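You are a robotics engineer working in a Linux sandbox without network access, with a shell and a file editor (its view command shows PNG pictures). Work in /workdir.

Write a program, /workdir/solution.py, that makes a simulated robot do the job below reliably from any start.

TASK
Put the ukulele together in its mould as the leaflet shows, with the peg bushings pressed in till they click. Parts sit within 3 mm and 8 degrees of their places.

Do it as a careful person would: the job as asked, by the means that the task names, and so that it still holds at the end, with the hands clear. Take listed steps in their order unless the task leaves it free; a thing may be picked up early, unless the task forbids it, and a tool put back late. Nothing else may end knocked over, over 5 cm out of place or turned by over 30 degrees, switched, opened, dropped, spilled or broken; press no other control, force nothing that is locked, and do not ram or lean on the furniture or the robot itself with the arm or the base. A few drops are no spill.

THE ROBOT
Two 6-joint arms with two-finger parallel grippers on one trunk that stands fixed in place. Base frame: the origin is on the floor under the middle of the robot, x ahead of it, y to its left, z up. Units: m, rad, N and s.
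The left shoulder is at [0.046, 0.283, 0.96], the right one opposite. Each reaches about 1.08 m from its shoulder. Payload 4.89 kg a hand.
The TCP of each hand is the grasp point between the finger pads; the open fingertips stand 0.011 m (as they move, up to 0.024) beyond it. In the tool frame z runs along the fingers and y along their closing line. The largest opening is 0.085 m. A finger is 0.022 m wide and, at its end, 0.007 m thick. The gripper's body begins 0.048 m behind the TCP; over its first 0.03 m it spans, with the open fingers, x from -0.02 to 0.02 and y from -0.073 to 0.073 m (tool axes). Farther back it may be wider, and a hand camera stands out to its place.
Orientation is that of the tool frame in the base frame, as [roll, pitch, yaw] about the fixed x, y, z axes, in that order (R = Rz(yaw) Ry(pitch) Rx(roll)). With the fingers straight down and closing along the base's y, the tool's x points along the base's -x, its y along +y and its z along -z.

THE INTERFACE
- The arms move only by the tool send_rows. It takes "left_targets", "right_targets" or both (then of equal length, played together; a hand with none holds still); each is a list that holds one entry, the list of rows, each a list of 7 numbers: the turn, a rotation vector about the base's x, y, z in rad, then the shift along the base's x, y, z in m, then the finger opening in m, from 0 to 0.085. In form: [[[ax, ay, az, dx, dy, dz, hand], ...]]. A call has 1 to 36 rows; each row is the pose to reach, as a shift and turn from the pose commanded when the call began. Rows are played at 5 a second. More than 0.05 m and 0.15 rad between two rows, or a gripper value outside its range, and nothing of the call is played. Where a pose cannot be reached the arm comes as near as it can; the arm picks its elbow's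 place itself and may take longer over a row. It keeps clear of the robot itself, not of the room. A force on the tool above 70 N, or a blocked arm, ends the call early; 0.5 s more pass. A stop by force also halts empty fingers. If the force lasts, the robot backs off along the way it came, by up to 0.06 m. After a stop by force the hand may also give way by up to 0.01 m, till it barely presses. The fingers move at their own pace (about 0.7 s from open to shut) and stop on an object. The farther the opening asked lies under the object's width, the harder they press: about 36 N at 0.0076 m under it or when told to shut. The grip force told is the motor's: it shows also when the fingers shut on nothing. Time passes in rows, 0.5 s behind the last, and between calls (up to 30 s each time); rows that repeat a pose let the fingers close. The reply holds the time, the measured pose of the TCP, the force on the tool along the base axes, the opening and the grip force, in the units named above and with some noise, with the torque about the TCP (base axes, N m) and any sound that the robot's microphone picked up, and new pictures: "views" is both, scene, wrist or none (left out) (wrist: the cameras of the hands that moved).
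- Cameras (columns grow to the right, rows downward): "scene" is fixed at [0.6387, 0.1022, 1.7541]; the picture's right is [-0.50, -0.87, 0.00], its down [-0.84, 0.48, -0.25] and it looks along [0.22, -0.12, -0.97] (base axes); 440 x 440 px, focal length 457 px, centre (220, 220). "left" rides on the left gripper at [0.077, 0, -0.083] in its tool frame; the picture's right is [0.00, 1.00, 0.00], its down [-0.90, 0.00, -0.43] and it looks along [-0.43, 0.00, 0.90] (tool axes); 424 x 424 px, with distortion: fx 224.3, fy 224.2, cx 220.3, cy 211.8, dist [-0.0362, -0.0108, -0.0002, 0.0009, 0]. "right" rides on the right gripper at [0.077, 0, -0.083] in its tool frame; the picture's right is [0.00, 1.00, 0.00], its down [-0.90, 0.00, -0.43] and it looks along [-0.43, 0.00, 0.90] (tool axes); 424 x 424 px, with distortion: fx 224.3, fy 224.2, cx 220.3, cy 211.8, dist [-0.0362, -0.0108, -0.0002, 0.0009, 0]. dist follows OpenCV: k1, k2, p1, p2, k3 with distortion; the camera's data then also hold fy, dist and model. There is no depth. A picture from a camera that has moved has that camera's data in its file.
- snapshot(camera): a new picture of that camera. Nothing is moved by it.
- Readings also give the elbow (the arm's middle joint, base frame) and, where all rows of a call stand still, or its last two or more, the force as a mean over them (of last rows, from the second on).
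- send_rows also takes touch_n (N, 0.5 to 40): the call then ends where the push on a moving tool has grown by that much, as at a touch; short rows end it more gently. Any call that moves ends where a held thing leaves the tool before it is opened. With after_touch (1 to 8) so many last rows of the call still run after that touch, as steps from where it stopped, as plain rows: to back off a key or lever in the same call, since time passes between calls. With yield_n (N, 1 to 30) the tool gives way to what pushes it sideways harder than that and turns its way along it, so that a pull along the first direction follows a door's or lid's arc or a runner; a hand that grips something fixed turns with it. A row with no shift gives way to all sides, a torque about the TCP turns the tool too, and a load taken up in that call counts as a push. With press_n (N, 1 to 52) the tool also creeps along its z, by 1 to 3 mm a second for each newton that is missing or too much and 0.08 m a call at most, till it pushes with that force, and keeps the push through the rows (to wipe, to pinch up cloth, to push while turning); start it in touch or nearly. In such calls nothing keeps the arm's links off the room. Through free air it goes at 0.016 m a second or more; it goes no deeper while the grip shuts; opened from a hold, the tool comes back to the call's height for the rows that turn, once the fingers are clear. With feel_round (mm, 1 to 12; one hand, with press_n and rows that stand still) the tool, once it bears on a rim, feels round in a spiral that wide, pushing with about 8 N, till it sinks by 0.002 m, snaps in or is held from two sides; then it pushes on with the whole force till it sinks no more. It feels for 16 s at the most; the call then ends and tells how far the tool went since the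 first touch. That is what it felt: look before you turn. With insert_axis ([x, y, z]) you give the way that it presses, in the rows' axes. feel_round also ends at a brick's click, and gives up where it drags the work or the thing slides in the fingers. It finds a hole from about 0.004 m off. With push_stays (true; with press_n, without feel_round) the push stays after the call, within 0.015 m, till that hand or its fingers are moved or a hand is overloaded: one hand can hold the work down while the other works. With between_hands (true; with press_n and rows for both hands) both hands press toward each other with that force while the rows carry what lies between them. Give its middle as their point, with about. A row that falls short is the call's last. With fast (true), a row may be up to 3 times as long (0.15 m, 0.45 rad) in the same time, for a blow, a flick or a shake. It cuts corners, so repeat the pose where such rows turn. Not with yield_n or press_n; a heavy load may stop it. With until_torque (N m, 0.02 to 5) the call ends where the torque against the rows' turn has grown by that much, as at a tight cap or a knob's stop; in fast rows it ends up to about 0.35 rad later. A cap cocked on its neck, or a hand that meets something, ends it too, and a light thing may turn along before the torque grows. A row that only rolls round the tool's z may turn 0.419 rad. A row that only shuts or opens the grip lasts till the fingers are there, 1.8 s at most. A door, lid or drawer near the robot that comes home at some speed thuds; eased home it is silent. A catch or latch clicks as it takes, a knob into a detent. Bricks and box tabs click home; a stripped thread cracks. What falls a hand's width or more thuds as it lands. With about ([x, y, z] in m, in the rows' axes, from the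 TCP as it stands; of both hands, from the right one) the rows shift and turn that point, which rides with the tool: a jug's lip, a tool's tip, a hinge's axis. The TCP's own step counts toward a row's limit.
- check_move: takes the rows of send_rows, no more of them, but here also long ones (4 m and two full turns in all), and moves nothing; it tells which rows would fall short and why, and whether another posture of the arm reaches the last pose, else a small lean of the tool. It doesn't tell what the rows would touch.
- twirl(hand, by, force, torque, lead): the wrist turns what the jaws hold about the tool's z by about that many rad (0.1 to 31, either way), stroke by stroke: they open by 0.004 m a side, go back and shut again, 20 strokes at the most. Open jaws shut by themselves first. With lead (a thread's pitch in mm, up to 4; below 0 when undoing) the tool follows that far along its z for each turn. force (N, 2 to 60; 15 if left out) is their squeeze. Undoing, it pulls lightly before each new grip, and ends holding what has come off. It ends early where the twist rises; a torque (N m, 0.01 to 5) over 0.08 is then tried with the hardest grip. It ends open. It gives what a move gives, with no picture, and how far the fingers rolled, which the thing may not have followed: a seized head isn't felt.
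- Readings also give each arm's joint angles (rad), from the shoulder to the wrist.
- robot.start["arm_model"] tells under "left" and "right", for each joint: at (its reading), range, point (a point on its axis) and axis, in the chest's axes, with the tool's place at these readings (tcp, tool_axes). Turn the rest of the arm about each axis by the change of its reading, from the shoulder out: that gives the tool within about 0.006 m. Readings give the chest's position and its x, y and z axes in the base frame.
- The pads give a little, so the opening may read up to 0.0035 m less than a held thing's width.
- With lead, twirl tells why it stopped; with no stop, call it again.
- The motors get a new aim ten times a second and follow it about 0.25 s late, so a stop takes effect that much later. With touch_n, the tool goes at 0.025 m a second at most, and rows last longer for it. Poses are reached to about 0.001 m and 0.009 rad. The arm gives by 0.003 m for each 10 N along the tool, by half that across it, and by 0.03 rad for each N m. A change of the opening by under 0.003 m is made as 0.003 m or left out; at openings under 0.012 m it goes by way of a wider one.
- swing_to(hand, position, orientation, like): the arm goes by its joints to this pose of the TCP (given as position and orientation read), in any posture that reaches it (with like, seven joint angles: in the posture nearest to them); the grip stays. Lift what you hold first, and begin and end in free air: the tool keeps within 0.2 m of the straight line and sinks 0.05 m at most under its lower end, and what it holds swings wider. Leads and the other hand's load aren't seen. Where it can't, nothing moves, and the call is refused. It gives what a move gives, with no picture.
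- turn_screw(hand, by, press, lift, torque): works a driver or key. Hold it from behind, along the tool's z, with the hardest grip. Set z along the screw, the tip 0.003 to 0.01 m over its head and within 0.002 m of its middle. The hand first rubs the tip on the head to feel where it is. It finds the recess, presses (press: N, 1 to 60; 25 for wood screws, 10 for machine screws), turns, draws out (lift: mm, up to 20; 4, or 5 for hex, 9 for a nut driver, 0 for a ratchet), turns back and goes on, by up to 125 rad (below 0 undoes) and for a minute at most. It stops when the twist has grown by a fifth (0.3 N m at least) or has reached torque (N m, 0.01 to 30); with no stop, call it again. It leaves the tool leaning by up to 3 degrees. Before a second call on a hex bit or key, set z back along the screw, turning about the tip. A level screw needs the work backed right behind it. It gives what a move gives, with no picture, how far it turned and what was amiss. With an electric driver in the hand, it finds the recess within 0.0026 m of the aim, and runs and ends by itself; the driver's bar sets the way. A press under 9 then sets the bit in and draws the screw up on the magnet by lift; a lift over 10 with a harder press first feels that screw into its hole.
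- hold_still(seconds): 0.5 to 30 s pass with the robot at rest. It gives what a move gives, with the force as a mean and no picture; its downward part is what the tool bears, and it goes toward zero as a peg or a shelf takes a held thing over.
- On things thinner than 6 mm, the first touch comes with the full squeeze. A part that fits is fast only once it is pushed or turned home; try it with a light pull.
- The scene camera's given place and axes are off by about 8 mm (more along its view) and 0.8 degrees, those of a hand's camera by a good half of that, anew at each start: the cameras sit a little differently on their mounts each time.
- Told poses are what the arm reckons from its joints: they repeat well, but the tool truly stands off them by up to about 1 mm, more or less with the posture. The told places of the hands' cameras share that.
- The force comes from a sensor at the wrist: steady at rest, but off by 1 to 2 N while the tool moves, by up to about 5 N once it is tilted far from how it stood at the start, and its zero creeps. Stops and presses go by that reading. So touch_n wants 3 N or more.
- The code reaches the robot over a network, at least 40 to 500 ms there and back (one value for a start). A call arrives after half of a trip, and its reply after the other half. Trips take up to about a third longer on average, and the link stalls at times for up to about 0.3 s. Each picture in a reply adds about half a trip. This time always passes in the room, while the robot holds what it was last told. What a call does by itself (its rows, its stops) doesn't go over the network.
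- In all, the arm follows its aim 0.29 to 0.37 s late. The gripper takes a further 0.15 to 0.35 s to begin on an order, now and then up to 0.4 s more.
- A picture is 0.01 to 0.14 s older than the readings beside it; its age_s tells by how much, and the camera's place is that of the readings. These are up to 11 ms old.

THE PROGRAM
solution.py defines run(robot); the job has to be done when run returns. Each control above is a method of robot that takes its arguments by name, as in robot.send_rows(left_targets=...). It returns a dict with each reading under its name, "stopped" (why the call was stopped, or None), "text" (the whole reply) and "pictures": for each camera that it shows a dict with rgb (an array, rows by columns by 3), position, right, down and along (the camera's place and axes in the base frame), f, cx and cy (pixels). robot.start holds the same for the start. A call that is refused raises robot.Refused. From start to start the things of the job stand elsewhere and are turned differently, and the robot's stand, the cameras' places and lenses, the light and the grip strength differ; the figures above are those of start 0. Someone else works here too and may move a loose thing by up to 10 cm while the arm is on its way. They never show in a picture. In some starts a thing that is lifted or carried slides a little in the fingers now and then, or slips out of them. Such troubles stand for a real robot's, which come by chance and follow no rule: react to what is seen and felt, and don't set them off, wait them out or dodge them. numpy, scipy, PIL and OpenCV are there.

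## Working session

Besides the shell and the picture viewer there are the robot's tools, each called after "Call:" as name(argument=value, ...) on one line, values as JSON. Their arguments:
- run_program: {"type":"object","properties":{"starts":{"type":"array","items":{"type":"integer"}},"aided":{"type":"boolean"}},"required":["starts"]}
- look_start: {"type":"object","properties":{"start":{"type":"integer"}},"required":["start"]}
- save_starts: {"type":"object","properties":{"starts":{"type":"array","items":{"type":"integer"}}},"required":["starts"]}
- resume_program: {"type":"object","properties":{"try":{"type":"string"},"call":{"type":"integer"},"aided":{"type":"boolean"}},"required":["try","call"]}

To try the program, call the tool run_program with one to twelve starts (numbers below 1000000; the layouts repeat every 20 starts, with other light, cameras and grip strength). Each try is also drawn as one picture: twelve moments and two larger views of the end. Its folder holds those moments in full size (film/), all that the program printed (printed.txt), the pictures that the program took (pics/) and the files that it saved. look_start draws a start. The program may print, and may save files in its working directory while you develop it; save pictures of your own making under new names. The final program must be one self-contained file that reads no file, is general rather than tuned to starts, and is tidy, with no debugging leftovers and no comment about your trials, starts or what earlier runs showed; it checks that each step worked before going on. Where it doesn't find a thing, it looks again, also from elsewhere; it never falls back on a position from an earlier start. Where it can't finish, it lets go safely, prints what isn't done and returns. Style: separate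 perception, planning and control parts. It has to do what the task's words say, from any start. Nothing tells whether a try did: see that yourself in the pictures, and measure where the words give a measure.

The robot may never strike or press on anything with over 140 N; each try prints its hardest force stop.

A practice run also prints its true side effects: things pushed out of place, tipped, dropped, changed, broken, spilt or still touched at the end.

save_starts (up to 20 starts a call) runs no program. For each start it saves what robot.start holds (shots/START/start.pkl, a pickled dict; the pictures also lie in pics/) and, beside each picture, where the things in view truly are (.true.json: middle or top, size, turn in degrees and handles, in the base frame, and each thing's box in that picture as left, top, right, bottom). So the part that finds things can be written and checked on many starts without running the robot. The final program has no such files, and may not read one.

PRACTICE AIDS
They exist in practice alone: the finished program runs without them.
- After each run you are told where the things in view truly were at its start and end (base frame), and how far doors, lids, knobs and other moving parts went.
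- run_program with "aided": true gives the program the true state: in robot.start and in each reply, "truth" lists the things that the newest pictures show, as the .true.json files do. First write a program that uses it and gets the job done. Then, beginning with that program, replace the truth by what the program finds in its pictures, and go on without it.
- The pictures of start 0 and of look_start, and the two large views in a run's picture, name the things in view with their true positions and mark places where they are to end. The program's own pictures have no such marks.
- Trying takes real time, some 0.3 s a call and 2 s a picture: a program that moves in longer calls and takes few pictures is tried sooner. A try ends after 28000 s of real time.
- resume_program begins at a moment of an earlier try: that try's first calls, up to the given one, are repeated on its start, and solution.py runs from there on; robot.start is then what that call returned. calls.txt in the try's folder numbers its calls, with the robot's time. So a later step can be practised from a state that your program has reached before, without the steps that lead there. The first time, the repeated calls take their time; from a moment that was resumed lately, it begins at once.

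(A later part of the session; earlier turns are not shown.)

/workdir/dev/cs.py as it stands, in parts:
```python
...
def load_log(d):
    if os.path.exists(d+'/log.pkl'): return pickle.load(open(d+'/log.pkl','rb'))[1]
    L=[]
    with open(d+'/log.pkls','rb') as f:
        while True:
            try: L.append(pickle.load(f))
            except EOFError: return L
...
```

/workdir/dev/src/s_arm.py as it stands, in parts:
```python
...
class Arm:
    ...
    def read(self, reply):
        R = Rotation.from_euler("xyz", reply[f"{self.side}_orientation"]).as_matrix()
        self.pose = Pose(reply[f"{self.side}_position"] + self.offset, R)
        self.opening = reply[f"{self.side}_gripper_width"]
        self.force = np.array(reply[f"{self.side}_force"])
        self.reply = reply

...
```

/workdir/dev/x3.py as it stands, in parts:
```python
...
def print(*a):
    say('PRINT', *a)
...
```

```bash
cd /workdir/dev; cat rec.py x3.py cs.py rp.py ev.sh sm.sh; ./ev.sh 046_220 15 | tail -60
```

```text
# ---- dev: recorder, state, overlays
import pickle, time, traceback, os, sys
from PIL import Image, ImageDraw
np.set_printoptions(suppress=True, linewidth=200, precision=2)
class Recorder:
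    def __init__(self, robot, base=0):
        self.robot, self.start, self.Refused, self.log, self.base, self.t = robot, robot.start, robot.Refused, [], base, 0
    def __getattr__(self, name):
        def call(**kw):
            reply = getattr(self.robot, name)(**kw)
            with open('log.pkls', 'ab') as f: pickle.dump((name, kw, reply), f)
            self.log.append((name, kw, {k: v for k, v in reply.items() if k != 'pictures'})); self.t = reply.get('t', self.t)
            extra = [l for l in reply['text'].split('\n') if not l.startswith(('t:', 'left', 'right', 'chest')) and l.strip()]
            extra = [l for l in extra if 'as much as was asked' not in l and 'picture' not in l.lower() and not l.startswith('stops so far')]
            if extra and name != 'snapshot': say('   !', ' '.join(extra)[:300])
            return reply
        return call
    @property
    def n(self): return self.base + len(self.log)
    def save(self):
        pickle.dump(self.start, open('start.pkl', 'wb'))
OUT = []; ROBOT = [None]
def say(*a):
    line = ' '.join(str(x) for x in a); OUT.append(line); open('trace.txt', 'a').write(line + '\n')
KINDS = {k.name: k for k in Bench.SEARCH_ORDER + [MOULD, NECK.stand]}
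KINDS['riser'], KINDS['riser2'] = SOUNDBOARD.stand, FRETBOARD.stand
def pack(o):
    if isinstance(o, Kind): return ('#kind', 'riser2' if o is FRETBOARD.stand else o.name)
    if isinstance(o, Picture): return ('#album', {k: pack(v) for k, v in o.__dict__.items() if k not in ('log', 'rgb')}, o.rgb.astype(np.uint8))
    if isinstance(o, Recorder): return ('#robot',)
    if type(o).__name__ in ('Pose', 'Arm', 'Kinematics', 'Bench', 'Thing', 'Job'):
        return ('#obj', type(o).__name__, {k: pack(v) for k, v in o.__dict__.items() if k not in ('reply', 'hold', 'tries')})
    if isinstance(o, dict): return {pack(k): pack(v) for k, v in o.items()}
    if isinstance(o, list): return [pack(v) for v in o]
    return o
def unpack(o, robot):
    if isinstance(o, tuple) and o and isinstance(o[0], str) and o[0].startswith('#'):
        if o[0] == '#kind': return KINDS[o[1]]
        if o[0] == '#robot': return robot
        if o[0] == '#album':
            x = object.__new__(Picture); x.__dict__.update(unpack(o[1], robot)); x.rgb = np.float32(o[2]); x.log = np.log(cv2.GaussianBlur(x.rgb, (0, 0), 0.6) + 12); return x
        x = object.__new__(globals()[o[1]]); x.hold = None; x.free_moves = 0; x.holds = x.astray = x.confirmed = False
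        x.__dict__.update({k: unpack(v, robot) for k, v in o[2].items()})
        if o[1] == 'Bench' and not hasattr(x, 'homes'):
            old = x.things; x.__init__(x.mould); x.things = []
            for t in old: x.add(t) if not t.seated else x.things.append(t)
        if o[1] == 'Bench': x.tries = []; x.__dict__.setdefault('shades', {})
        if o[1] == 'Job':
            x.models = {s: a.model for s, a in x.arms.items()}
            for m in x.models.values(): m.floor = x.bench.floor
        return x
    if isinstance(o, dict): return {unpack(k, robot): unpack(v, robot) for k, v in o.items()}
    if isinstance(o, list): return [unpack(v, robot) for v in o]
    return o
FITS = []
def overlay_image(pic, shape, pose, size=330):
    placed = pic.camera.inv @ pose; e = shape(placed.inv.p); al = pic.pixels(placed(e.point))
    al = al[np.all((al > 0) & (al < 424), 1)]
    e = e.only(pic.shows(pic.pixels(placed(e.point)))); at = np.zeros((0, 2)); ok = []
    if len(e.point):
        at, n = pic.normals(e, placed); off, w = pic.find_edges(at, n, e.tint, 1.5); ok = (abs(off) < .8) & (w > .2)
    if not len(al): al = np.array([[0, 0], [423, 423.]])
    c, r = (al.min(0) + al.max(0)) / 2, max(np.ptp(al, axis=0).max() / 2 + 8, 26); s = size / (2 * r)
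    M = np.array([[s, 0, size / 2 - s * c[0]], [0, s, size / 2 - s * c[1]]])
    o = cv2.warpAffine(pic.rgb, M, (size, size), flags=cv2.INTER_CUBIC)
    im = Image.fromarray((255 * (np.clip(o, 0, 255) / 255) ** .7).astype(np.uint8)); d = ImageDraw.Draw(im)
    for p, k in zip(at @ M[:, :2].T + M[:, 2], ok): d.ellipse([p[0] - 1, p[1] - 1, p[0] + 1, p[1] + 1], fill=(0, 255, 255) if k else (255, 0, 255))
    return im
_refit = refit
def refit(shape, pose, pivot, pictures, prior, spans=(4, 2.5, 1.5, 1.5), start=None):
    out, fit = _refit(shape, pose, pivot, pictures, prior, spans, start)
    who = sys._getframe(1).f_code.co_name
    if who.startswith(('measure', 'relocate')):
        say('  ', who, fit.values * 1e3, 'm%.2f a%.2f n%d' % (fit.match, agreement(pictures[-1], shape, out), fit.seen))
        for pic in pictures:
            im = overlay_image(pic, shape, out); ImageDraw.Draw(im).text((2, 2), '%s %.2f' % (who, fit.match), fill='yellow'); FITS.append(im)
    return out, fit
def flush(name):
    if FITS:
        M = Image.new('RGB', (330 * min(len(FITS), 5), 330 * ((len(FITS) + 4) // 5)))
        for k, im in enumerate(FITS): M.paste(im, (330 * (k % 5), 330 * (k // 5)))
        M.save(name + '.png'); FITS.clear()
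_feel, _settle, _fingers = Arm.feel, Arm.settle, Arm.fingers
def feel(self, step, force=3.0, pace=0.004):
    p = self.pose; r = _feel(self, step, force, pace)
    say('   feel', force, 'asked %.1f' % (step[2] * 1e3), 'went', (self.pose.p - p.p) * 1e3, r, 'F', self.force, 'w', self.opening, *['h %.2f' % (1e3 * (self.pose(hand_cloud(8)[0])[:, 2].min() - s(BUSHING.corners)[:, 2].max())) for s in ROBOT[1:]]); return r
def settle(self, target, keys, play, along=None):
    n = self.robot.n; _settle(self, target, keys, play, along)
    say('   settle', self.robot.n - n, ((self.pose(keys) - target(keys)) * 1e3).ravel())
def fingers(self, opening):
    _fingers(self, opening); say('   fingers', round(opening * 1e3, 1), self.opening * 1e3, 'F', self.force)
Arm.feel, Arm.settle, Arm.fingers = feel, settle, fingers
def begin(robot, state=None):
    robot = ROBOT[0] = Recorder(robot)
    if state:
        n, o = pickle.load(open(state, 'rb')); robot.base = n
        return robot, unpack(o, robot)
    job = Job(robot); job.survey()
    say('missing', [k.name for k in Bench.SEARCH_ORDER if job.bench.missing(k)])
    return robot, job
def checkpoint(robot, job, k):
    pickle.dump((robot.n, pack(job)), open('state%02d.pkl' % k, 'wb'))
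_round = Arm.feel_round
def feel_round(self, *a, **k):
    p = self.pose; t = self.robot.t; _round(self, *a, **k); say('   round', a, 'went', (self.pose.p - p.p) * 1e3, 'F', self.force, 'dt %.1f' % (self.robot.t - t))
Arm.feel_round = feel_round
_push = Arm.push
def push(self, *a, **k):
    p = self.pose; r = _push(self, *a, **k); say('   push', a[:2], 'went', (self.pose.p - p.p) * 1e3, 'F', self.force, r); return r
Arm.push = push
_lower = Job.lower
def lower(self, step, seat, width):
    r = _lower(self, step, seat, width); say('   lower', r, seat.inv(self.hold.pose.p) * 1e3); return r
Job.lower = lower

def gd(g, pose):
    T = pose @ g.tool; return '%s %s w%d lean%.0f az%.0f' % ('A' if T.R[2, 0] > 0 else 'B', np.round(g.tool.inv(g.point)[0] * 1e3) if g.cost else np.round(g.pinch.point[:2]), g.pinch.width, np.degrees(np.arccos(-.99999*T.R[2, 2])), np.degrees(bearing(T.R[:, 2])))
def pd(t): return '%s %s yaw%.1f up%s' % (t.kind.name, (t.middle * 1e3).round(1), np.degrees(bearing(t.pose.R[:, 1])) - 90, t.pose.R[2].round(2))
_fit = Job.fit
def fit(self, step, thing, host, plan):
    say('  plan', plan.side, pd(thing), '|', gd(plan.fetch or plan.grip, thing.pose), '|', gd(plan.grip, plan.goal), 'call', self.robot.n); _fit(self, step, thing, host, plan)
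Job.fit = fit
_ferry, _shove = Job.ferry, Job.shove
def td(T): return 'lean%.0f az%.0f' % (np.degrees(np.arccos(-.99999*T.R[2, 2])), np.degrees(bearing(T.R[:, 2])))
def ferry(self, arm, brace, plan):
    say('  ferry', pd(brace), td(plan.tool), 'roll%.0f' % np.degrees(np.arcsin(abs(plan.tool.R[2, 1]))), 'call', self.robot.n); _ferry(self, arm, brace, plan)
def shove(self, arm, brace, poses, drags=False):
    say('  drag' if drags else '  shove', arm.side, pd(brace), td(poses[0]), (poses[-1].p - poses[0].p) * 1e3, 'call', self.robot.n); _shove(self, arm, brace, poses, drags)
Job.ferry, Job.shove = ferry, shove
_sight = Job.sight
def sight(self):
    before = self.hold.pose; kind = self.hold.thing.kind; arm = self.hold.arm
    try: return _sight(self)
    finally:
        after = self.hold.pose; T = [t for t in self.robot.log[-1][2].get('truth', []) if kind.name.split()[-1] in t['name']]
        m0, m1 = before(kind.middle), after(kind.middle); T = sorted(T, key=lambda t: np.linalg.norm(t['centre'] - m0))[:1]
        say('   sight moved', (m1 - m0) * 1e3, np.degrees(turn_vector(after.R @ before.R.T)), *[('truth', np.round((t['centre'] - m1) * 1e3, 1).tolist(), t['tilt'], round(np.degrees(after.tilt))) for t in T])
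Job.sight = sight

CASES = []
_look = Arm.look
def look(self):
    p = _look(self); p.call = len(self.robot.log) - 1; return p
Arm.look = look
def frozen(o):
    if isinstance(o, Picture): return ('#pic', getattr(o, 'call', None), pack(o.camera), pack(o.tool), o.opening, np.packbits(o.clear))
    if isinstance(o, Step): return ('#step', o.kind.name, o.place)
    if isinstance(o, list): return [frozen(v) for v in o]
    if isinstance(o, Shape) or callable(o) and not isinstance(o, Pose): return None
    return pack(o)
def cased(f):
    def g(*a):
        n = len(CASES); args = [frozen(v) for v in a]; r = f(*a); CASES.append((f.__name__, STEP[0], args, pack(r))); return r
    g.__name__ = f.__name__; return g
STEP = [0]
measure_held, measure_host, measure_seated, relocate = map(cased, (measure_held, measure_host, measure_seated, relocate))
_save = Recorder.save
def save(self):
    _save(self); pickle.dump(CASES, open('cases.pkl', 'wb'))
Recorder.save = save
def truth_of(robot, kind, near):
    T = [t for m, _, r in robot.log[-6:] if m == 'snapshot' for t in r.get('truth', []) if kind.name.split()[-1] in t['name'].split()[-1]]
    return [(np.round(np.array(t['centre']) * 1e3).tolist(), t['yaw'], t['tilt']) for t in sorted(T, key=lambda t: np.linalg.norm((t['centre'] - near)[:2]))[:1]]
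_rediscover = rediscover
def rediscover(pictures, kind, bench, last, seat, reach, propped=False):
    t0 = time.process_time(); r = _rediscover(pictures, kind, bench, last, seat, reach, propped); around = last(kind.middle)
    CASES.append(('rediscover', STEP[0], [frozen(pictures), pack(kind), pack(bench.things), pack(last), pack(seat), reach, propped], pack(r[1])))
    say('   found %.2f' % r[0], r[1] and pd(r[1]), r[1] and r[1].astray, 'TRUTH', truth_of(ROBOT[0], kind, r[1].middle if r[1] else around), 'around', around * 1e3, 'cpu %.0f' % (time.process_time() - t0), 'call', ROBOT[0].n)
    if r[1]:
        im = overlay_image(pictures[0], r[1].shape, r[1].pose); ImageDraw.Draw(im).text((2, 2), 'found %.2f' % r[0], fill='yellow'); FITS.append(im)
    return r
_pinch = Job.pinch
def pinch(self, arm, *a):
    _pinch(self, arm, *a); self.robot.pinched = (self.robot.t, arm.pose.p)
Job.pinch = pinch
_let_go = Job.let_go
def let_go(self, planner):
    t, p = self.robot.__dict__.get('pinched', (0, 0)); arm = self.arms[self.working]
    if self.hold and not self.hold.arm.holds: say('  SLIP', planner.kind.name, 'after %.1f s' % (self.robot.t - t), (arm.held_at.p - p) * 1e3, 'call', self.robot.n)
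    return _let_go(self, planner)
Job.let_go = let_go
_detour = Planner.detour
def detour(self):
    t0 = time.process_time(); plan = _detour(self)
    say('  detour', pd(self.thing), plan and (plan.side, gd(plan.grip, self.thing.pose), gd(plan.grip, plan.goal), pd(Thing(self.kind, plan.goal))), 'cpu %.0f' % (time.process_time() - t0)); return plan
Planner.detour = detour
_rock = Job.rock_in
def rock_in(self, step, seat, short):
    r = _rock(self, step, seat, short); say('   rock', r, seat.inv(self.hold.pose.p) * 1e3); return r
Job.rock_in = rock_in
_press_home = Job.press_home
def press_home(self, arm, seat):
    ROBOT[1:] = [seat]
    try: _press_home(self, arm, seat)
    finally: del ROBOT[1:]
Job.press_home = press_home
STATE = None; FIRST = 0; LAST = 20; DROPS = 0.2; LIMIT = 3000
PATIENCE = 7; ROUNDS = 18
import resource
_carry = Job.carry; DROPPED = set(); DICE = []
def carry(self, target):
    if not DICE: DICE.append(np.random.default_rng(int(self.bench.mould.p[0] * 1e8) % 100000))
    k = STEP[0]
    if k in DROPPED: return _carry(self, target)
    DROPPED.add(k)
    if DICE[0].uniform() >= DROPS * {0: .8, 1: .8, 2: 1.5, 7: 1, 12: 2, 13: 1.5, 14: 2, 15: 2}.get(k, .8): return _carry(self, target)
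    arm = self.hold.arm; share = DICE[0].uniform(.05, 1); move = arm.move
    def cut(poses, rest=1):
        del arm.move
        arm.move(poses[:max(3, int(len(poses) * share))]); at = arm.pose
        arm.holds = False; arm.fingers(arm.opening + 0.008); arm.go(arm.model.in_reach(arm.aim.shifted(Z * 0.03))); arm.fingers(0); arm.held_at = at
        say('  FORCED', share); raise Trouble('the part slipped out of the fingers')
    arm.move = cut
    _carry(self, target)
Job.carry = carry
_print = print
def print(*a):
    say('PRINT', *a)
def run(robot):
    failed = []
    try:
        robot, job = begin(robot, STATE)
        for k, step in list(enumerate(leaflet()))[FIRST:LAST]:
            checkpoint(robot, job, k); say('STEP', k, step.kind.name, 'call', robot.n, 't', robot.t, 'cpu %.0f MB %d' % (time.process_time(), resource.getrusage(0).ru_maxrss // 1024)); STEP[0] = k
            try:
                job.do(step)
            except Exception as e:
                print('TROUBLE', k, e); failed.append(k)
                if not isinstance(e, Trouble): say('CRASH', traceback.format_exc())
                if job.hold or k in (2, 7, 12, 13) or len(failed) > 1: break
            finally:
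                flush('fit%02d' % k)
            if robot.t > LIMIT: break
        job.park(job.arms[job.working])
    except Exception:
        say('CRASH', traceback.format_exc()); _print(traceback.format_exc()[-500:])
    _print('failed', failed)
    robot.save()
exec(open('/workdir/dev/tk.py').read())
_r=open('/workdir/dev/rec.py').read()
exec(_r[_r.index('class Recorder'):_r.index('FITS = []')]); exec(_r[_r.index('def gd('):_r.index('_fit = Job.fit')])
def loadjob(fn):
    n,o=pickle.load(open(fn,'rb')); return unpack(o,None)
STEPS=leaflet()
def load_log(d):
    if os.path.exists(d+'/log.pkl'): return pickle.load(open(d+'/log.pkl','rb'))[1]
    L=[]
    with open(d+'/log.pkls','rb') as f:
        while True:
            try: L.append(pickle.load(f))
            except EOFError: return L
def thaw(o,log):
    if isinstance(o,tuple) and o and isinstance(o[0],str):
        if o[0]=='#pic':
            r=log[o[1]][2]; d=list(r['pictures'].values())[0]; p=Picture(d,unpack(o[2],None),unpack(o[3],None),o[4]); p.clear=np.unpackbits(o[5])[:424*424].reshape(424,424).copy(); p.truth=r.get('truth',[]); p.call=o[1]; return p
        if o[0]=='#step': return [s for s in STEPS if s.kind.name==o[1] and (s.kind is NUT or np.allclose(s.place,o[2],atol=1.5))][0]
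    if isinstance(o,list): return [thaw(v,log) for v in o]
    return unpack(o,None)
def cases(pattern,name,steps,first=False):
    for d in sorted(glob.glob(f'/workdir/runs/{pattern}')):
        if not os.path.exists(d+'/cases.pkl'): continue
        C=[c for c in pickle.load(open(d+'/cases.pkl','rb')) if c[0]==name and c[1] in steps]
        if first: C=[c for i,c in enumerate(C) if i==0 or C[i-1][1]!=c[1]]
        if C:
            log=load_log(d)
            for c in C: yield d.split('start')[-1]+':%d'%c[1],thaw(c[2],log),unpack(c[3],None)
def logpic(job,log,k):
    """snapshot k of a log as a calibrated picture"""
    m,kw,r=log[k]; s=kw['camera']; a=job.arms[s]; d=r['pictures'][s]
    w=[x[2][s+'_gripper_width'] for x in log[:k] if x[0]!='snapshot'][-1]
    p=Picture(d,None,told_pose(d).shifted(a.offset)@a.told_mount.inv,w); p.aim(a.mount); p.truth=r.get('truth',[]); p.call=k; return p
from PIL import Image, ImageDraw
exec(_r[_r.index('def overlay_image'):_r.index('_refit = refit')])
# rp.py run_start step [index] : load the bench as it was at a rediscover case
exec(open('/workdir/dev/cs.py').read())
import time
def situation(run,k,idx=0,near=None):
    d='/workdir/runs/'+run.replace('_','_start'); job=loadjob(d+'/state%02d.pkl'%k); b=job.bench
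    C=[c for c in pickle.load(open(d+'/cases.pkl','rb')) if c[0]=='rediscover' and c[1]==k and c[3]]
    if near is not None: C=[c for c in C if np.linalg.norm(unpack(c[3],None).middle[:2]*1e3-near)<4]
    c=C[idx]; b.things=unpack(c[2][2],None); thing=unpack(c[3],None); b.things.append(thing); step=STEPS[k]
    host=b.of_kind(step.host,True)[0]
    return job,b,step,host,thing
#!/bin/bash
# ev.sh run_start step : events of one step
awk "/^STEP $2 /{f=1;print;next} /^STEP/{f=0} f" /workdir/runs/${1/_/_start}/trace.txt | grep -vE "^   (${3:-measure|relocate|settle|fingers|push|feel})" | sed -E 's/ +/ /g; s/ around \[[^]]*\]//' | cut -c1-${4:-190}
#!/bin/bash
# sm.sh run : one line per step with events
for d in /workdir/runs/$1_*; do echo "== ${d##*/}"; awk '/^STEP/{if(s!="")print k": "s; s=""; k=$2} /FORCED/{s=s"F"} /SLIP/{s=s"! "} /^  detour/{s=s ($0~/None/?"d0 ":"d ")} /^  drag/{s=s"drag "} /^  shove/{if(k>1||s!="")s=s"push "} /^PRINT/{if($0!~/slipped/){sub(/^PRINT [a-z ]*: /,""); gsub(/the /,""); s=s"<"substr($0,1,22)"> "}} /^CRASH/{s=s"CRASH "} END{if(s!="")print k": "s}' $d/trace.txt | tr '\n' ';'; echo; done
STEP 15 saddle call 431 t 1068.1 cpu 117 MB 496
 plan right saddle [ 776.7 -200.7 757.7] yaw-180.1 up[-0. 0. 1.] | A [0 0] w3 lean26 az-90 | A [0 0] w3 lean26 az-0 call 431
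 FORCED 0.392457574368869
PRINT saddle: the part slipped out of the fingers
 SLIP saddle after 7.1 s [36.1 45.6 17.7] call 444
 found 0.83 saddle [ 841.5 -135.4 752.1] yaw-266.8 up[-0.86 0.4 -0.32] True TRUTH [([842.0, -135.0, 751.0], 0.0, 91)] cpu 7 call 452
 found 0.81 saddle [ 841.5 -135.4 752.2] yaw-86.7 up[-0.85 -0.4 0.34] True TRUTH [([842.0, -135.0, 751.0], 0.0, 91)] cpu 11 call 452
 detour saddle [ 841.5 -135.4 752.1] yaw-86.8 up[-0.86 -0.4 0.32] ('left', 'A -6.0 w12 lean13 az-66', 'A -6.0 w12 lean28 az-79', 'saddle [737.3 317.4 754.3] yaw-180.1 up[-1. 0. 0.]') cpu 4
 found 1.05 saddle [739.1 315.9 754.1] yaw-178.6 up[-1. -0. 0.] True TRUTH [([739.0, 317.0, 753.0], -90.0, 90)] cpu 5 call 473
 detour saddle [739.1 315.9 754.1] yaw-178.6 up[-1. -0. 0.] ('right', 'B 0.0 w49 lean40 az1', 'A 0.0 w49 lean50 az-0', 'saddle [737.3 317.4 758.5] yaw-0.1 up[0. 0. 1.]') cpu 0
PRINT saddle: the arm fell short
PRINT saddle: the arm fell short
PRINT TROUBLE 15 the arm fell short
```

```bash
cd /workdir/dev; cat src/m_kinematics.py; cat > /tmp/a.py <<'E'
exec(open('/workdir/dev/cs.py').read())
L=load_log('/workdir/runs/046_start220')
for k in range(468,len(L)):
    m,kw,r=L[k]
    if m=='snapshot': print(k,m,kw); continue
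    s='left' if 'left_targets' in kw else 'right'
    print(k,s,len(kw[s+'_targets'][0]),np.round(r[s+'_position'],3),np.round(r[s+'_joint angles'],2),r['stopped'],[l for l in r['text'].split('\n') if not l.startswith(('t:', 'left', 'right', 'chest'))][:3], np.round(r[('left' if s=='right' else 'right')+'_position'],3))
E
python /tmp/a.py | cut -c1-520
```

```text
# ======================================================================================
# Planning
# ======================================================================================

def leaning(azimuth, lean, camera_ahead=True):
    """A tool that points down and by 'lean' toward 'azimuth', and closes across that way.

    With the camera ahead, a lean of 25 degrees makes it look straight down.
    """
    down = np.diag([1.0, -1, -1] if camera_ahead else [-1.0, 1, -1])
    return turn(Z * azimuth) @ turn(-Y * lean) @ down


def looking(target, distance, R):
    """The tool pose with orientation R whose camera sees the target clear above the fingers."""
    camera = Pose(R=R) @ CAMERA_MOUNT
    return Pose(target - camera(unit([0, -0.27, 1]) * distance), R)


class Kinematics:
    """One arm in closed form.

    A posture is the azimuth of the arm's plane, the place of the first wrist joint in that
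    plane, and the three wrist angles. Between two postures in reach, all lie in reach.
    """
    SPIN_MARGIN = 0.02
    STRETCH_MARGIN = 0.005
    WRIST_ROOM = 0.122

    def __init__(self, start, side):
        model = start["arm_model"][side]
        chest = Pose(start["chest position"], np.transpose(start["chest axes"]))
        base, shoulder, _, elbow, wrist, bend, _ = chest(np.array(model["point"]))
        across = chest.R @ model["axis"][1]
        across *= np.sign(across[1])
        tcp, along = chest(model["tcp"]), chest.R @ model["tool_axes"][2]
        self.base, self.floor = base, 0.0
        self.offset = (bend - base) @ across
        self.hand = (tcp - bend) @ along
        self.link = np.linalg.norm(tcp - self.hand * along - bend)
        self.span = sum(np.linalg.norm(cross(a - b, across)) for a, b in ((elbow, shoulder), (wrist, elbow)))
        self.spin = model["range"][6][1]

    def posture(self, pose):
        along = pose.R[:, 2]
        centre = pose.p - self.hand * along - self.base
        azimuth = bearing(centre) - np.arcsin(self.offset / max(np.hypot(*centre[:2]), 0.2))
        ahead, across = heading(azimuth), heading(azimuth + np.pi / 2)
        link = unit(cross(along, across))
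        wrist = centre - self.link * link
        return np.array([azimuth, wrist @ ahead, wrist[2], np.arctan2(link[2], link @ ahead),
                         np.arcsin(along @ across), np.arctan2(link @ pose.R[:, 1], -link @ pose.R[:, 0])])

    def pose(self, posture):
        azimuth, out, up, pitch, bend, spin = posture
        ahead, across = heading(azimuth), heading(azimuth + np.pi / 2)
        link = np.cos(pitch) * ahead + np.sin(pitch) * Z
        along = np.cos(bend) * cross(across, link) + np.sin(bend) * across
        R = np.c_[-link, cross(link, along), along] @ turn(Z * spin)
        centre = out * ahead + up * Z + self.offset * across + self.link * link
        return Pose(self.base + centre + self.hand * along, R)

    def reaches(self, *poses, reserve=1.0):
        """Whether all poses are in reach, with this share of the usual margins to spare."""
        for pose in poses:
            _, out, up, pitch, bend, spin = self.posture(pose)
            if (not 0.25 < np.hypot(out, up) < self.span - reserve * self.STRETCH_MARGIN or abs(bend) > 1.2
                    or abs(spin) > self.spin - reserve * self.SPIN_MARGIN or not -1.0 < pitch < 1.7
                    or self.base[2] + up < self.floor + self.WRIST_ROOM):
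                return False
        return True

    def in_reach(self, pose, reserve=1.0):
        """The pose, drawn toward the shoulder if it is too far, and turned back if the wrist ends before it."""
        posture = self.posture(pose)
        spin = self.spin - reserve * self.SPIN_MARGIN
        posture[5] = np.clip(posture[5], -spin, spin)
        posture[1:3] *= min(1.0, (self.span - reserve * self.STRETCH_MARGIN) / np.hypot(*posture[1:3]))
        return self.pose(posture)

    def route(self, start, end):
        """Poses from start to end, a row apart, that begin and end gently."""
        a, b = self.posture(start), self.posture(end)
        probe = [self.pose(a + (b - a) * k / 8) for k in range(9)]
        steps = [p.inv @ q for p, q in zip(probe, probe[1:])]
        rows = 8 * max(max(np.linalg.norm(s.p) / 0.046, np.linalg.norm(turn_vector(s.R)) / 0.14) for s in steps)
        pace = np.ones(int(rows) + 2)
        pace[[0, -1]] = 0.5
        return [self.pose(a + (b - a) * part) for part in np.cumsum(pace) / pace.sum()]


def vantage(model, target, distance, swing=-22 * DEG):
    """A tool pose in reach that looks at the target as steeply as may be.

    The tool is swung out of the arm's plane, since the wrist's spin ends in that plane.
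    """
    for lean in np.arange(10, 62, 3) * DEG:
        pose = looking(target, distance, leaning(bearing(target - model.base) + swing, lean))
        if model.reaches(pose):
            break
    return model.in_reach(pose)
468 snapshot {'camera': 'left'}
469 left 10 [0.65 0.34 0.83] [-0.15  0.43  0.    1.98  2.54  1.45  2.45] None [] [ 0.55 -0.4   0.98]
470 snapshot {'camera': 'left'}
471 left 10 [0.71 0.32 0.83] [-0.09  0.55  0.    1.77  2.46  1.47  2.49] None [] [ 0.55 -0.4   0.98]
472 snapshot {'camera': 'left'}
473 left 11 [0.56 0.44 0.98] [-0.38 -0.03  0.    2.06  2.15  1.45  2.38] None [] [ 0.55 -0.4   0.98]
474 right 27 [0.68 0.29 0.79] [ 0.72  1.31  0.    0.42  1.89  1.62 -2.88] None [] [0.56 0.44 0.98]
475 snapshot {'camera': 'right'}
476 right 36 [0.75 0.32 0.78] [0.8  1.51 0.   0.24 2.29 2.04 0.64] None [] [0.56 0.44 0.98]
477 right 1 [0.75 0.32 0.78] [0.8  1.51 0.   0.25 2.29 2.04 0.64] None [] [0.56 0.44 0.98]
478 snapshot {'camera': 'right'}
479 right 5 [0.72 0.32 0.78] [0.81 1.42 0.   0.43 2.38 2.05 0.66] None [] [0.56 0.44 0.98]
480 right 3 [0.72 0.32 0.77] [0.81 1.44 0.   0.42 2.39 2.05 0.66] None [] [0.56 0.44 0.98]
481 right 2 [0.72 0.32 0.77] [0.81 1.44 0.   0.42 2.39 2.05 0.66] None [] [0.56 0.44 0.98]
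482 right 2 [0.72 0.32 0.77] [0.81 1.43 0.   0.43 2.39 2.05 0.66] None [] [0.56 0.44 0.98]
483 right 36 [0.68 0.27 0.77] [ 0.83  1.44  0.    0.24  1.76  2.12 -1.71] None [] [0.56 0.44 0.98]
484 right 11 [0.68 0.27 0.77] [ 0.83  1.44  0.    0.24  1.76  2.12 -1.71] None [] [0.56 0.44 0.98]
485 right 2 [0.68 0.27 0.77] [ 0.83  1.44  0.    0.24  1.76  2.12 -1.71] None [] [0.56 0.44 0.98]
486 right 4 [0.68 0.27 0.78] [ 0.83  1.44  0.    0.24  1.75  2.12 -1.71] None [] [0.56 0.44 0.98]
487 right 17 [0.68 0.27 0.78] [ 0.83  1.44  0.    0.24  1.75  2.12 -1.71] None [] [0.56 0.44 0.98]
488 right 4 [0.68 0.27 0.78] [ 0.83  1.44  0.    0.24  1.75  2.12 -1.71] None [] [0.56 0.44 0.98]
489 right 27 [0.68 0.27 0.78] [ 0.83  1.44  0.    0.24  1.75  2.12 -1.71] None [] [0.56 0.44 0.98]
```

```bash
cd /workdir/dev; cat > /tmp/a.py <<'E'
exec(open('/workdir/dev/cs.py').read())
L=load_log('/workdir/runs/046_start220')
for k in (483,484,485,486,487,489):
    m,kw,r=L[k]
    print(k,r['text']); print(np.round(kw['right_targets'][0],3)[[0,len(kw['right_targets'][0])//2,-1]])
E
python /tmp/a.py | grep -v '^left\|chest'| cut -c1-620; cat src/n_relief.py; grep -n "high_route" -A32 src/*.py | sed -n 1,5p
```

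```text
483 t: 1224.0
right_position: [0.6791, 0.2687, 0.7696]
right_orientation: [-3.141, -0.557, -0.62]
right_force: [-1.5, 0.8, 0.4]
right_torque: [-0.11, -0.23, 0.04]
right_gripper_width: 0.0499
right_gripper_force: 31.8
right_joint angles: [0.831, 1.445, 0.0, 0.243, 1.763, 2.124, -1.712]
right_elbow: [0.339, -0.104, 1.0129]
right hand out of reach, approached as far as the arm can: row 31 (row 31: the arm would meet the other arm; short by 0.007 m and 0.052 rad)
right joints allow a turn about the tool's z of: [4.712, -1.222]
[[-0.   -0.    0.    0.    0.    0.    0.  ]
 [-0.58  0.6   1.43 -0.07 -0.06 -0.    0.  ]
 [-1.95  0.22  2.2  -0.01 -0.01  0.01  0.  ]]
484 t: 1225.4
right_position: [0.6792, 0.2686, 0.7698]
right_orientation: [-3.141, -0.557, -0.62]
right_force: [-1.6, 0.1, 0.9]
right_torque: [0.0, -0.2, 0.09]
right_gripper_width: 0.0499
right_gripper_force: 31.8
right_joint angles: [0.831, 1.445, 0.0, 0.244, 1.763, 2.122, -1.712]
right_elbow: [0.3391, -0.1039, 1.0141]
right hand out of reach, approached as far as the arm can: row 2 (row 2: the arm would meet the other arm; short by 0.01 m and 0.087 rad)
right joints allow a turn about the tool's z of: [4.712, -1.222]
[[ 0.    0.    0.    0.    0.   -0.    0.  ]
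 [-0.08 -0.17  0.37  0.03  0.02  0.01  0.  ]
 [-0.1  -0.3   0.61  0.04  0.05  0.01  0.  ]]
485 t: 1227.0
right_position: [0.6791, 0.2686, 0.7698]
right_orientation: [-3.141, -0.557, -0.62]
right_force: [-2.2, 0.0, 0.6]
right_mean force: [-1.61, 0.02, 0.81]
right_torque: [0.0, -0.3, 0.12]
right_gripper_width: 0.0559
right_gripper_force: 0.1
right_joint angles: [0.831, 1.445, 0.0, 0.244, 1.763, 2.122, -1.712]
right_elbow: [0.3391, -0.1039, 1.0141]
right joints allow a turn about the tool's z of: [4.712, -1.222]
[[0.   0.   0.   0.   0.   0.   0.06]
 [0.   0.   0.   0.   0.   0.   0.06]
 [0.   0.   0.   0.   0.   0.   0.06]]
486 t: 1228.3
right_position: [0.6795, 0.2686, 0.7766]
right_orientation: [-3.141, -0.557, -0.62]
right_force: [-1.7, -0.1, 0.1]
right_torque: [-0.03, -0.28, 0.07]
right_gripper_width: 0.0559
right_gripper_force: 0.1
right_joint angles: [0.831, 1.436, 0.0, 0.243, 1.754, 2.122, -1.712]
right_elbow: [0.3391, -0.1042, 1.017]
right hand out of reach, approached as far as the arm can: row 2 (row 2: the arm would meet the other arm; short by 0.007 m and 0.0 rad)
right joints allow a turn about the tool's z of: [4.712, -1.222]
[[ 0.    0.    0.   -0.   -0.    0.01  0.06]
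 [ 0.    0.   -0.   -0.   -0.    0.02  0.06]
 [ 0.    0.   -0.   -0.   -0.    0.02  0.06]]
487 t: 1231.5
right_position: [0.6794, 0.2686, 0.7765]
right_orientation: [-3.141, -0.557, -0.62]
right_force: [-1.9, 0.0, 0.4]
right_torque: [-0.03, -0.28, 0.07]
right_gripper_width: 0.0168
right_gripper_force: 0.1
right_joint angles: [0.831, 1.436, 0.0, 0.243, 1.754, 2.122, -1.712]
right_elbow: [0.3391, -0.1042, 1.017]
right hand out of reach, approached as far as the arm can: row 1 (row 1: the arm would meet the other arm; short by 0.019 m and 0.0 rad)
right joints allow a turn about the tool's z of: [4.712, -1.222]
[[-0.    0.   -0.   -0.   -0.    0.02  0.02]
 [ 0.06  0.21  0.18  0.06 -0.18  0.07  0.02]
 [ 0.13  0.28  0.36  0.08 -0.31  0.03  0.02]]
489 t: 1233.7
right_position: [0.6794, 0.2686, 0.7765]
right_orientation: [-3.141, -0.557, -0.62]
right_force: [-2.3, 0.0, 0.5]
right_torque: [-0.03, -0.32, 0.09]
right_gripper_width: 0.0168
right_gripper_force: 0.1
right_joint angles: [0.831, 1.436, 0.0, 0.243, 1.754, 2.122, -1.712]
right_elbow: [0.3391, -0.1042, 1.017]
right hand out of reach, approached as far as the arm can: row 1 (row 1: the arm would meet the other arm; short by 0.019 m and 0.0 rad)
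right joints allow a turn about the tool's z of: [4.712, -1.222]
[[-0.    0.    0.   -0.   -0.    0.02  0.02]
 [ 0.04  0.26  0.07  0.04 -0.38  0.13  0.02]
 [ 0.18  0.34  0.23 -0.12 -0.67  0.21  0.02]]


def cloud(pieces, pitch):
    """Points all over convex pieces, about a pitch apart, and on their very edges."""
    found = []
    for piece in pieces:
        faces = piece[ConvexHull(piece, qhull_options="QJ").simplices]
        count = int(np.ptp(piece, axis=0).max() / pitch) + 2
        shares = np.array([(i, j, count - i - j) for i in range(count + 1) for j in range(count + 1 - i)]) / count
        points = (shares @ faces).reshape(-1, 3)
        points = points[np.argsort(-np.sum(np.abs(points - piece.mean(0)) / np.ptp(piece, axis=0), axis=1))]
        found.append(points[np.unique(np.floor(points / pitch), axis=0, return_index=True)[1]])
        found.append(piece)
    return np.concatenate(found)


@lru_cache(maxsize=None)
def hand_cloud(opening_mm):
    """Points on the two fingers, and on the rest of the hand."""
    pieces = hand_pieces(opening_mm * MM)
    return cloud(pieces[:4], 2 * MM), cloud(pieces[4:] + [CAMERA_HOUSING], 8 * MM)


@lru_cache(maxsize=None)
def part_cloud(kind):
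    return cloud(kind.pieces, max(kind.radius / 15, 2 * MM))


def straight(start, end, pace):
    """Poses along a straight line, at most a pace apart."""
    distance, angle = start.apart(end)
    count = int(max(distance / pace, angle / 0.12)) + 1
    return [start.toward(end, k / count) for k in range(1, count + 1)]


def paced(poses, pace):
    """Evenly spread poses along the way through the given ones, at most a pace apart."""
    steps = np.array([a.apart(b) for a, b in zip(poses, poses[1:])]) / (pace, 0.1)
    marks = np.r_[0, np.cumsum(steps.max(1) + 1e-6)]
    places = np.interp(np.linspace(0, marks[-1], int(marks[-1]) + 2)[1:-1], marks, np.arange(len(poses)))
    return [poses[int(place)].toward(poses[int(place) + 1], place % 1) for place in places] + poses[-1:]


def clear_of(relief, pose, points, margin):
    """The pose, raised if need be so that the points are the margin above everything."""
    return pose.shifted(Z * max(0.0, margin - relief.clearance(pose(points), 4)))


def high_route(model, relief, start, end, points):
    """A quick route that rises enough for the points, given in the tool frame, to pass well over everything."""
    def raised(pose, level):
        return model.in_reach(pose.shifted(Z * max(0.0, level - pose(points)[:, 2].min())))

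    for level in relief.heights.min() + np.arange(0.0, 0.26, 0.025):
        first, last = raised(start, level), raised(end, level)
        across = model.route(first, last)
        checked = [first] + across
        checked += [a.toward(b, 0.5) for a, b in zip(checked, across)]
        if all(relief.clearance(pose(points), 10) > 0.018 for pose in checked):
            break
    rise = model.route(start, first) if np.linalg.norm(first.p - start.p) > MM else []
    sink = model.route(last, end) if np.linalg.norm(last.p - end.p) > MM else []
    return rise + rise[-1:] + across + across[-1:] * bool(sink) + sink


def even_path(bench, relief, start, end):
    """The corners of a path that keeps to even ground within easy reach."""
    grid = bench.places(np.arange(-400, 300, 10), np.arange(-300, 160, 10))
    nodes = np.r_[[start, end], grid]
    around = nodes[:, None] + np.array([heading(angle) for angle in np.arange(0, 360, 30) * DEG]) * 0.012
    u, v, _ = bench.mould.inv(nodes).T / MM
    toll = (1 + 5 * np.minimum((relief.height(nodes, 22) - relief.height(around).min(1)) / 0.03, 1.5)
            + 5 * (v > -35) + 20 * ((v < -265) | (u < -390) | (u > 250)))
    a, b = cKDTree(nodes[:, :2]).query_pairs(0.024, output_type="ndarray").T
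    costs = (np.linalg.norm((nodes[a] - nodes[b])[:, :2], axis=1) + 1e-6) * (toll[a] + toll[b])
    graph = coo_matrix((costs, (a, b)), shape=(len(nodes),) * 2)
    onward, path = dijkstra(graph, directed=False, indices=1, return_predecessors=True)[1], [0]
    while path[-1] != 1:
        path.append(onward[path[-1]] if onward[path[-1]] >= 0 else 1)
    return nodes[path]


def low_route(model, relief, start, end, path, points):
    """A slow route for a load: the TCP follows the path, and the points keep just over the relief."""
    first, last = model.posture(start), model.posture(end)
    pitch = turn_vector(turn_between(end.R[2], start.R[2]))
    swing = (last - first) @ (1, 0, 0, 0, 0, -1)
    yaw = swing + wrap(Pose(R=end.R @ turn(-pitch) @ start.R.T).yaw - swing)
    marks = np.r_[0, np.cumsum(np.linalg.norm(np.diff(path[:, :2], axis=0), axis=1) + 1e-6)]
    shares = np.linspace(0, 1, int(max(marks[-1] / 0.004, abs(yaw) / 0.04, np.linalg.norm(pitch) / 0.04)) + 2)
    poses = []
    for share in shares:
        place = [np.interp(share * marks[-1], marks, path[:, axis]) for axis in (0, 1)]
        pose = Pose(np.r_[place, start.toward(end, share).p[2]], turn(Z * yaw * share) @ start.R @ turn(pitch * share))
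        poses.append(model.in_reach(pose) if 0 < share < 1 else pose)
    least = np.array([pose.p[2] + 6 * MM - relief.clearance(pose(points), 8) for pose in poses])
    least[[0, -1]] = np.maximum(least[[0, -1]], (start.p[2], end.p[2]))
    heights = np.max(least - 0.004 * np.abs(np.subtract.outer(*[np.arange(len(poses))] * 2)), axis=1)
    across = [model.in_reach(pose.at_height(height), 0.3) for pose, height in zip(poses, heights)]
    return (straight(start, across[0], 0.007) + paced(across, 0.01)
            + (straight(across[-1], end, 0.007) if heights[-1] > end.p[2] + MM else [end]))
src/n_relief.py:49:def high_route(model, relief, start, end, points):
src/n_relief.py-50-    """A quick route that rises enough for the points, given in the tool frame, to pass well over everything."""
src/n_relief.py-51-    def raised(pose, level):
src/n_relief.py-52-        return model.in_reach(pose.shifted(Z * max(0.0, level - pose(points)[:, 2].min())))
src/n_relief.py-53-
```

```bash
cd /workdir/runs; ls 046_start220 046_start220/film; cat 046_start223/printed.txt | tail -5; tail -5 046_start223/trace.txt; ls -la 046_start223 | head -20; tail -3 046_start223/calls.txt | cut -c1-200
```

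```text
046_start220:
calls.txt
cases.pkl
film
film.png
fit00.png
fit01.png
fit02.png
fit03.png
fit04.png
fit05.png
fit06.png
fit07.png
fit08.png
fit09.png
fit10.png
fit11.png
fit12.png
fit13.png
fit14.png
fit15.png
log.pkls
pics
printed.txt
solution.py
start.pkl
state00.pkl
state01.pkl
state02.pkl
state03.pkl
state04.pkl
state05.pkl
state06.pkl
state07.pkl
state08.pkl
state09.pkl
state10.pkl
state11.pkl
state12.pkl
state13.pkl
state14.pkl
state15.pkl
state16.pkl
trace.txt

046_start220/film:
00_0s.png
01_36s.png
02_98s.png
03_156s.png
04_210s.png
05_301s.png
06_375s.png
07_524s.png
08_655s.png
09_902s.png
10_1054s.png
11_1234s.png
failed []
   settle 3 [ 0.08 -0.28  0.11]
   feel 3 asked -16.8 went [  0.4   0.3 -17. ] False F [-0.4 -0.1  0. ] w 0.0081
   lower True [0.47 0.19 7.91]
   fingers 14.1 14.3 F [-0.6 -0.3 -0.7]
   measure_host [ 0.87 -0.85 -0.29 -0.49  0.07 -4.69] m0.94 a0.98 n87
total 562120
drwxr-xr-x   4 agent agent      4096 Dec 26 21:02 .
drwxr-xr-x 142 agent agent      4096 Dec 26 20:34 ..
-rw-r--r--   1 agent agent     14557 Jan  1  1970 calls.txt
-rw-r--r--   1 agent agent 201820887 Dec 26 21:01 cases.pkl
drwxr-xr-x   2 agent agent      4096 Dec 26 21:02 film
-rw-r--r--   1 agent agent   1173062 Jan  1  1970 film.png
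-rw-r--r--   1 agent agent   1448011 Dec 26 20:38 fit00.png
-rw-r--r--   1 agent agent   1288032 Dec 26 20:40 fit01.png
-rw-r--r--   1 agent agent   1204158 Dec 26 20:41 fit02.png
-rw-r--r--   1 agent agent    458779 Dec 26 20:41 fit03.png
-rw-r--r--   1 agent agent    769984 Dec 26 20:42 fit04.png
-rw-r--r--   1 agent agent    848458 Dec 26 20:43 fit05.png
-rw-r--r--   1 agent agent    442309 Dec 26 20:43 fit06.png
-rw-r--r--   1 agent agent   1261370 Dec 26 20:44 fit07.png
-rw-r--r--   1 agent agent    495289 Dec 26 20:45 fit08.png
-rw-r--r--   1 agent agent    746139 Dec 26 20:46 fit09.png
-rw-r--r--   1 agent agent   1194968 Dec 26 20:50 fit10.png
-rw-r--r--   1 agent agent    536477 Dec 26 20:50 fit11.png
-rw-r--r--   1 agent agent   1837284 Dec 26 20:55 fit12.png
660 1590.3 s send_rows
661 1590.4 s snapshot
662 1594.9 s send_rows
```

View /workdir/runs/046_start220/film.png

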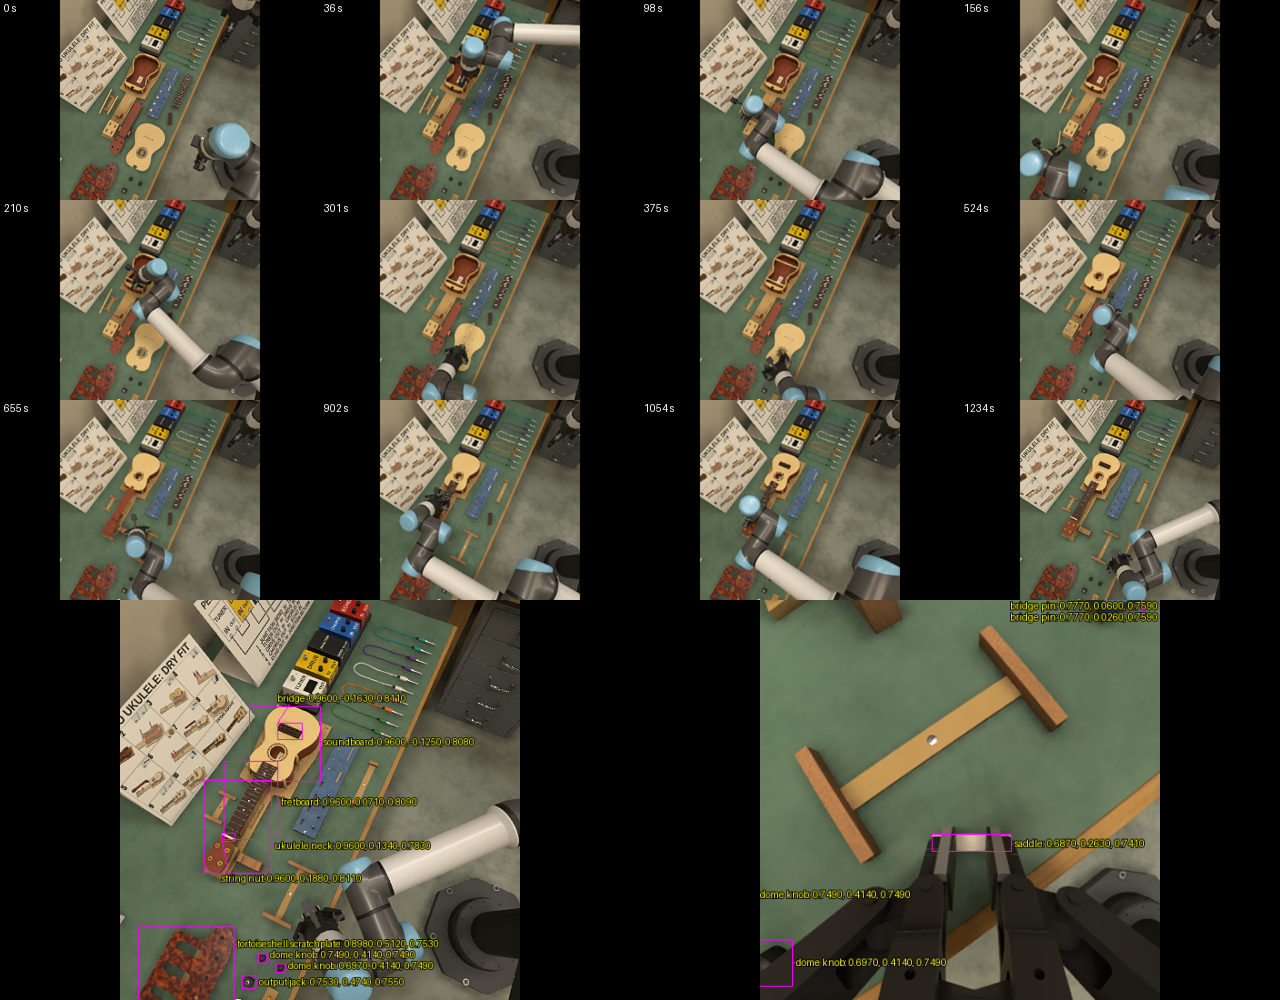

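```bash
cd /workdir/runs; ls -la 046_start22*/cases.pkl 046_start21*/cases.pkl; du -sh /workdir/runs; df -h /workdir | tail -1; grep STEP 046_start223/trace.txt | tail -3
```

```text
-rw-r--r-- 1 agent agent 333605356 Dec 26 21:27 046_start217/cases.pkl
-rw-r--r-- 1 agent agent 192152304 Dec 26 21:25 046_start218/cases.pkl
-rw-r--r-- 1 agent agent 365027368 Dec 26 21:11 046_start219/cases.pkl
-rw-r--r-- 1 agent agent 224340352 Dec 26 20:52 046_start220/cases.pkl
-rw-r--r-- 1 agent agent 357543621 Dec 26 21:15 046_start221/cases.pkl
-rw-r--r-- 1 agent agent 357991984 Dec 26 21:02 046_start222/cases.pkl
-rw-r--r-- 1 agent agent 201820887 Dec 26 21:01 046_start223/cases.pkl
-rw-r--r-- 1 agent agent 354035698 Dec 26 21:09 046_start224/cases.pkl
25G	/workdir/runs
/dev/vda        252G   27G   55G  33% /
STEP 17 bridge pin call 596 t 1457.8 cpu 262 MB 591
STEP 18 bridge pin call 612 t 1489.8 cpu 263 MB 618
STEP 19 bridge pin call 646 t 1560.9 cpu 276 MB 644
```

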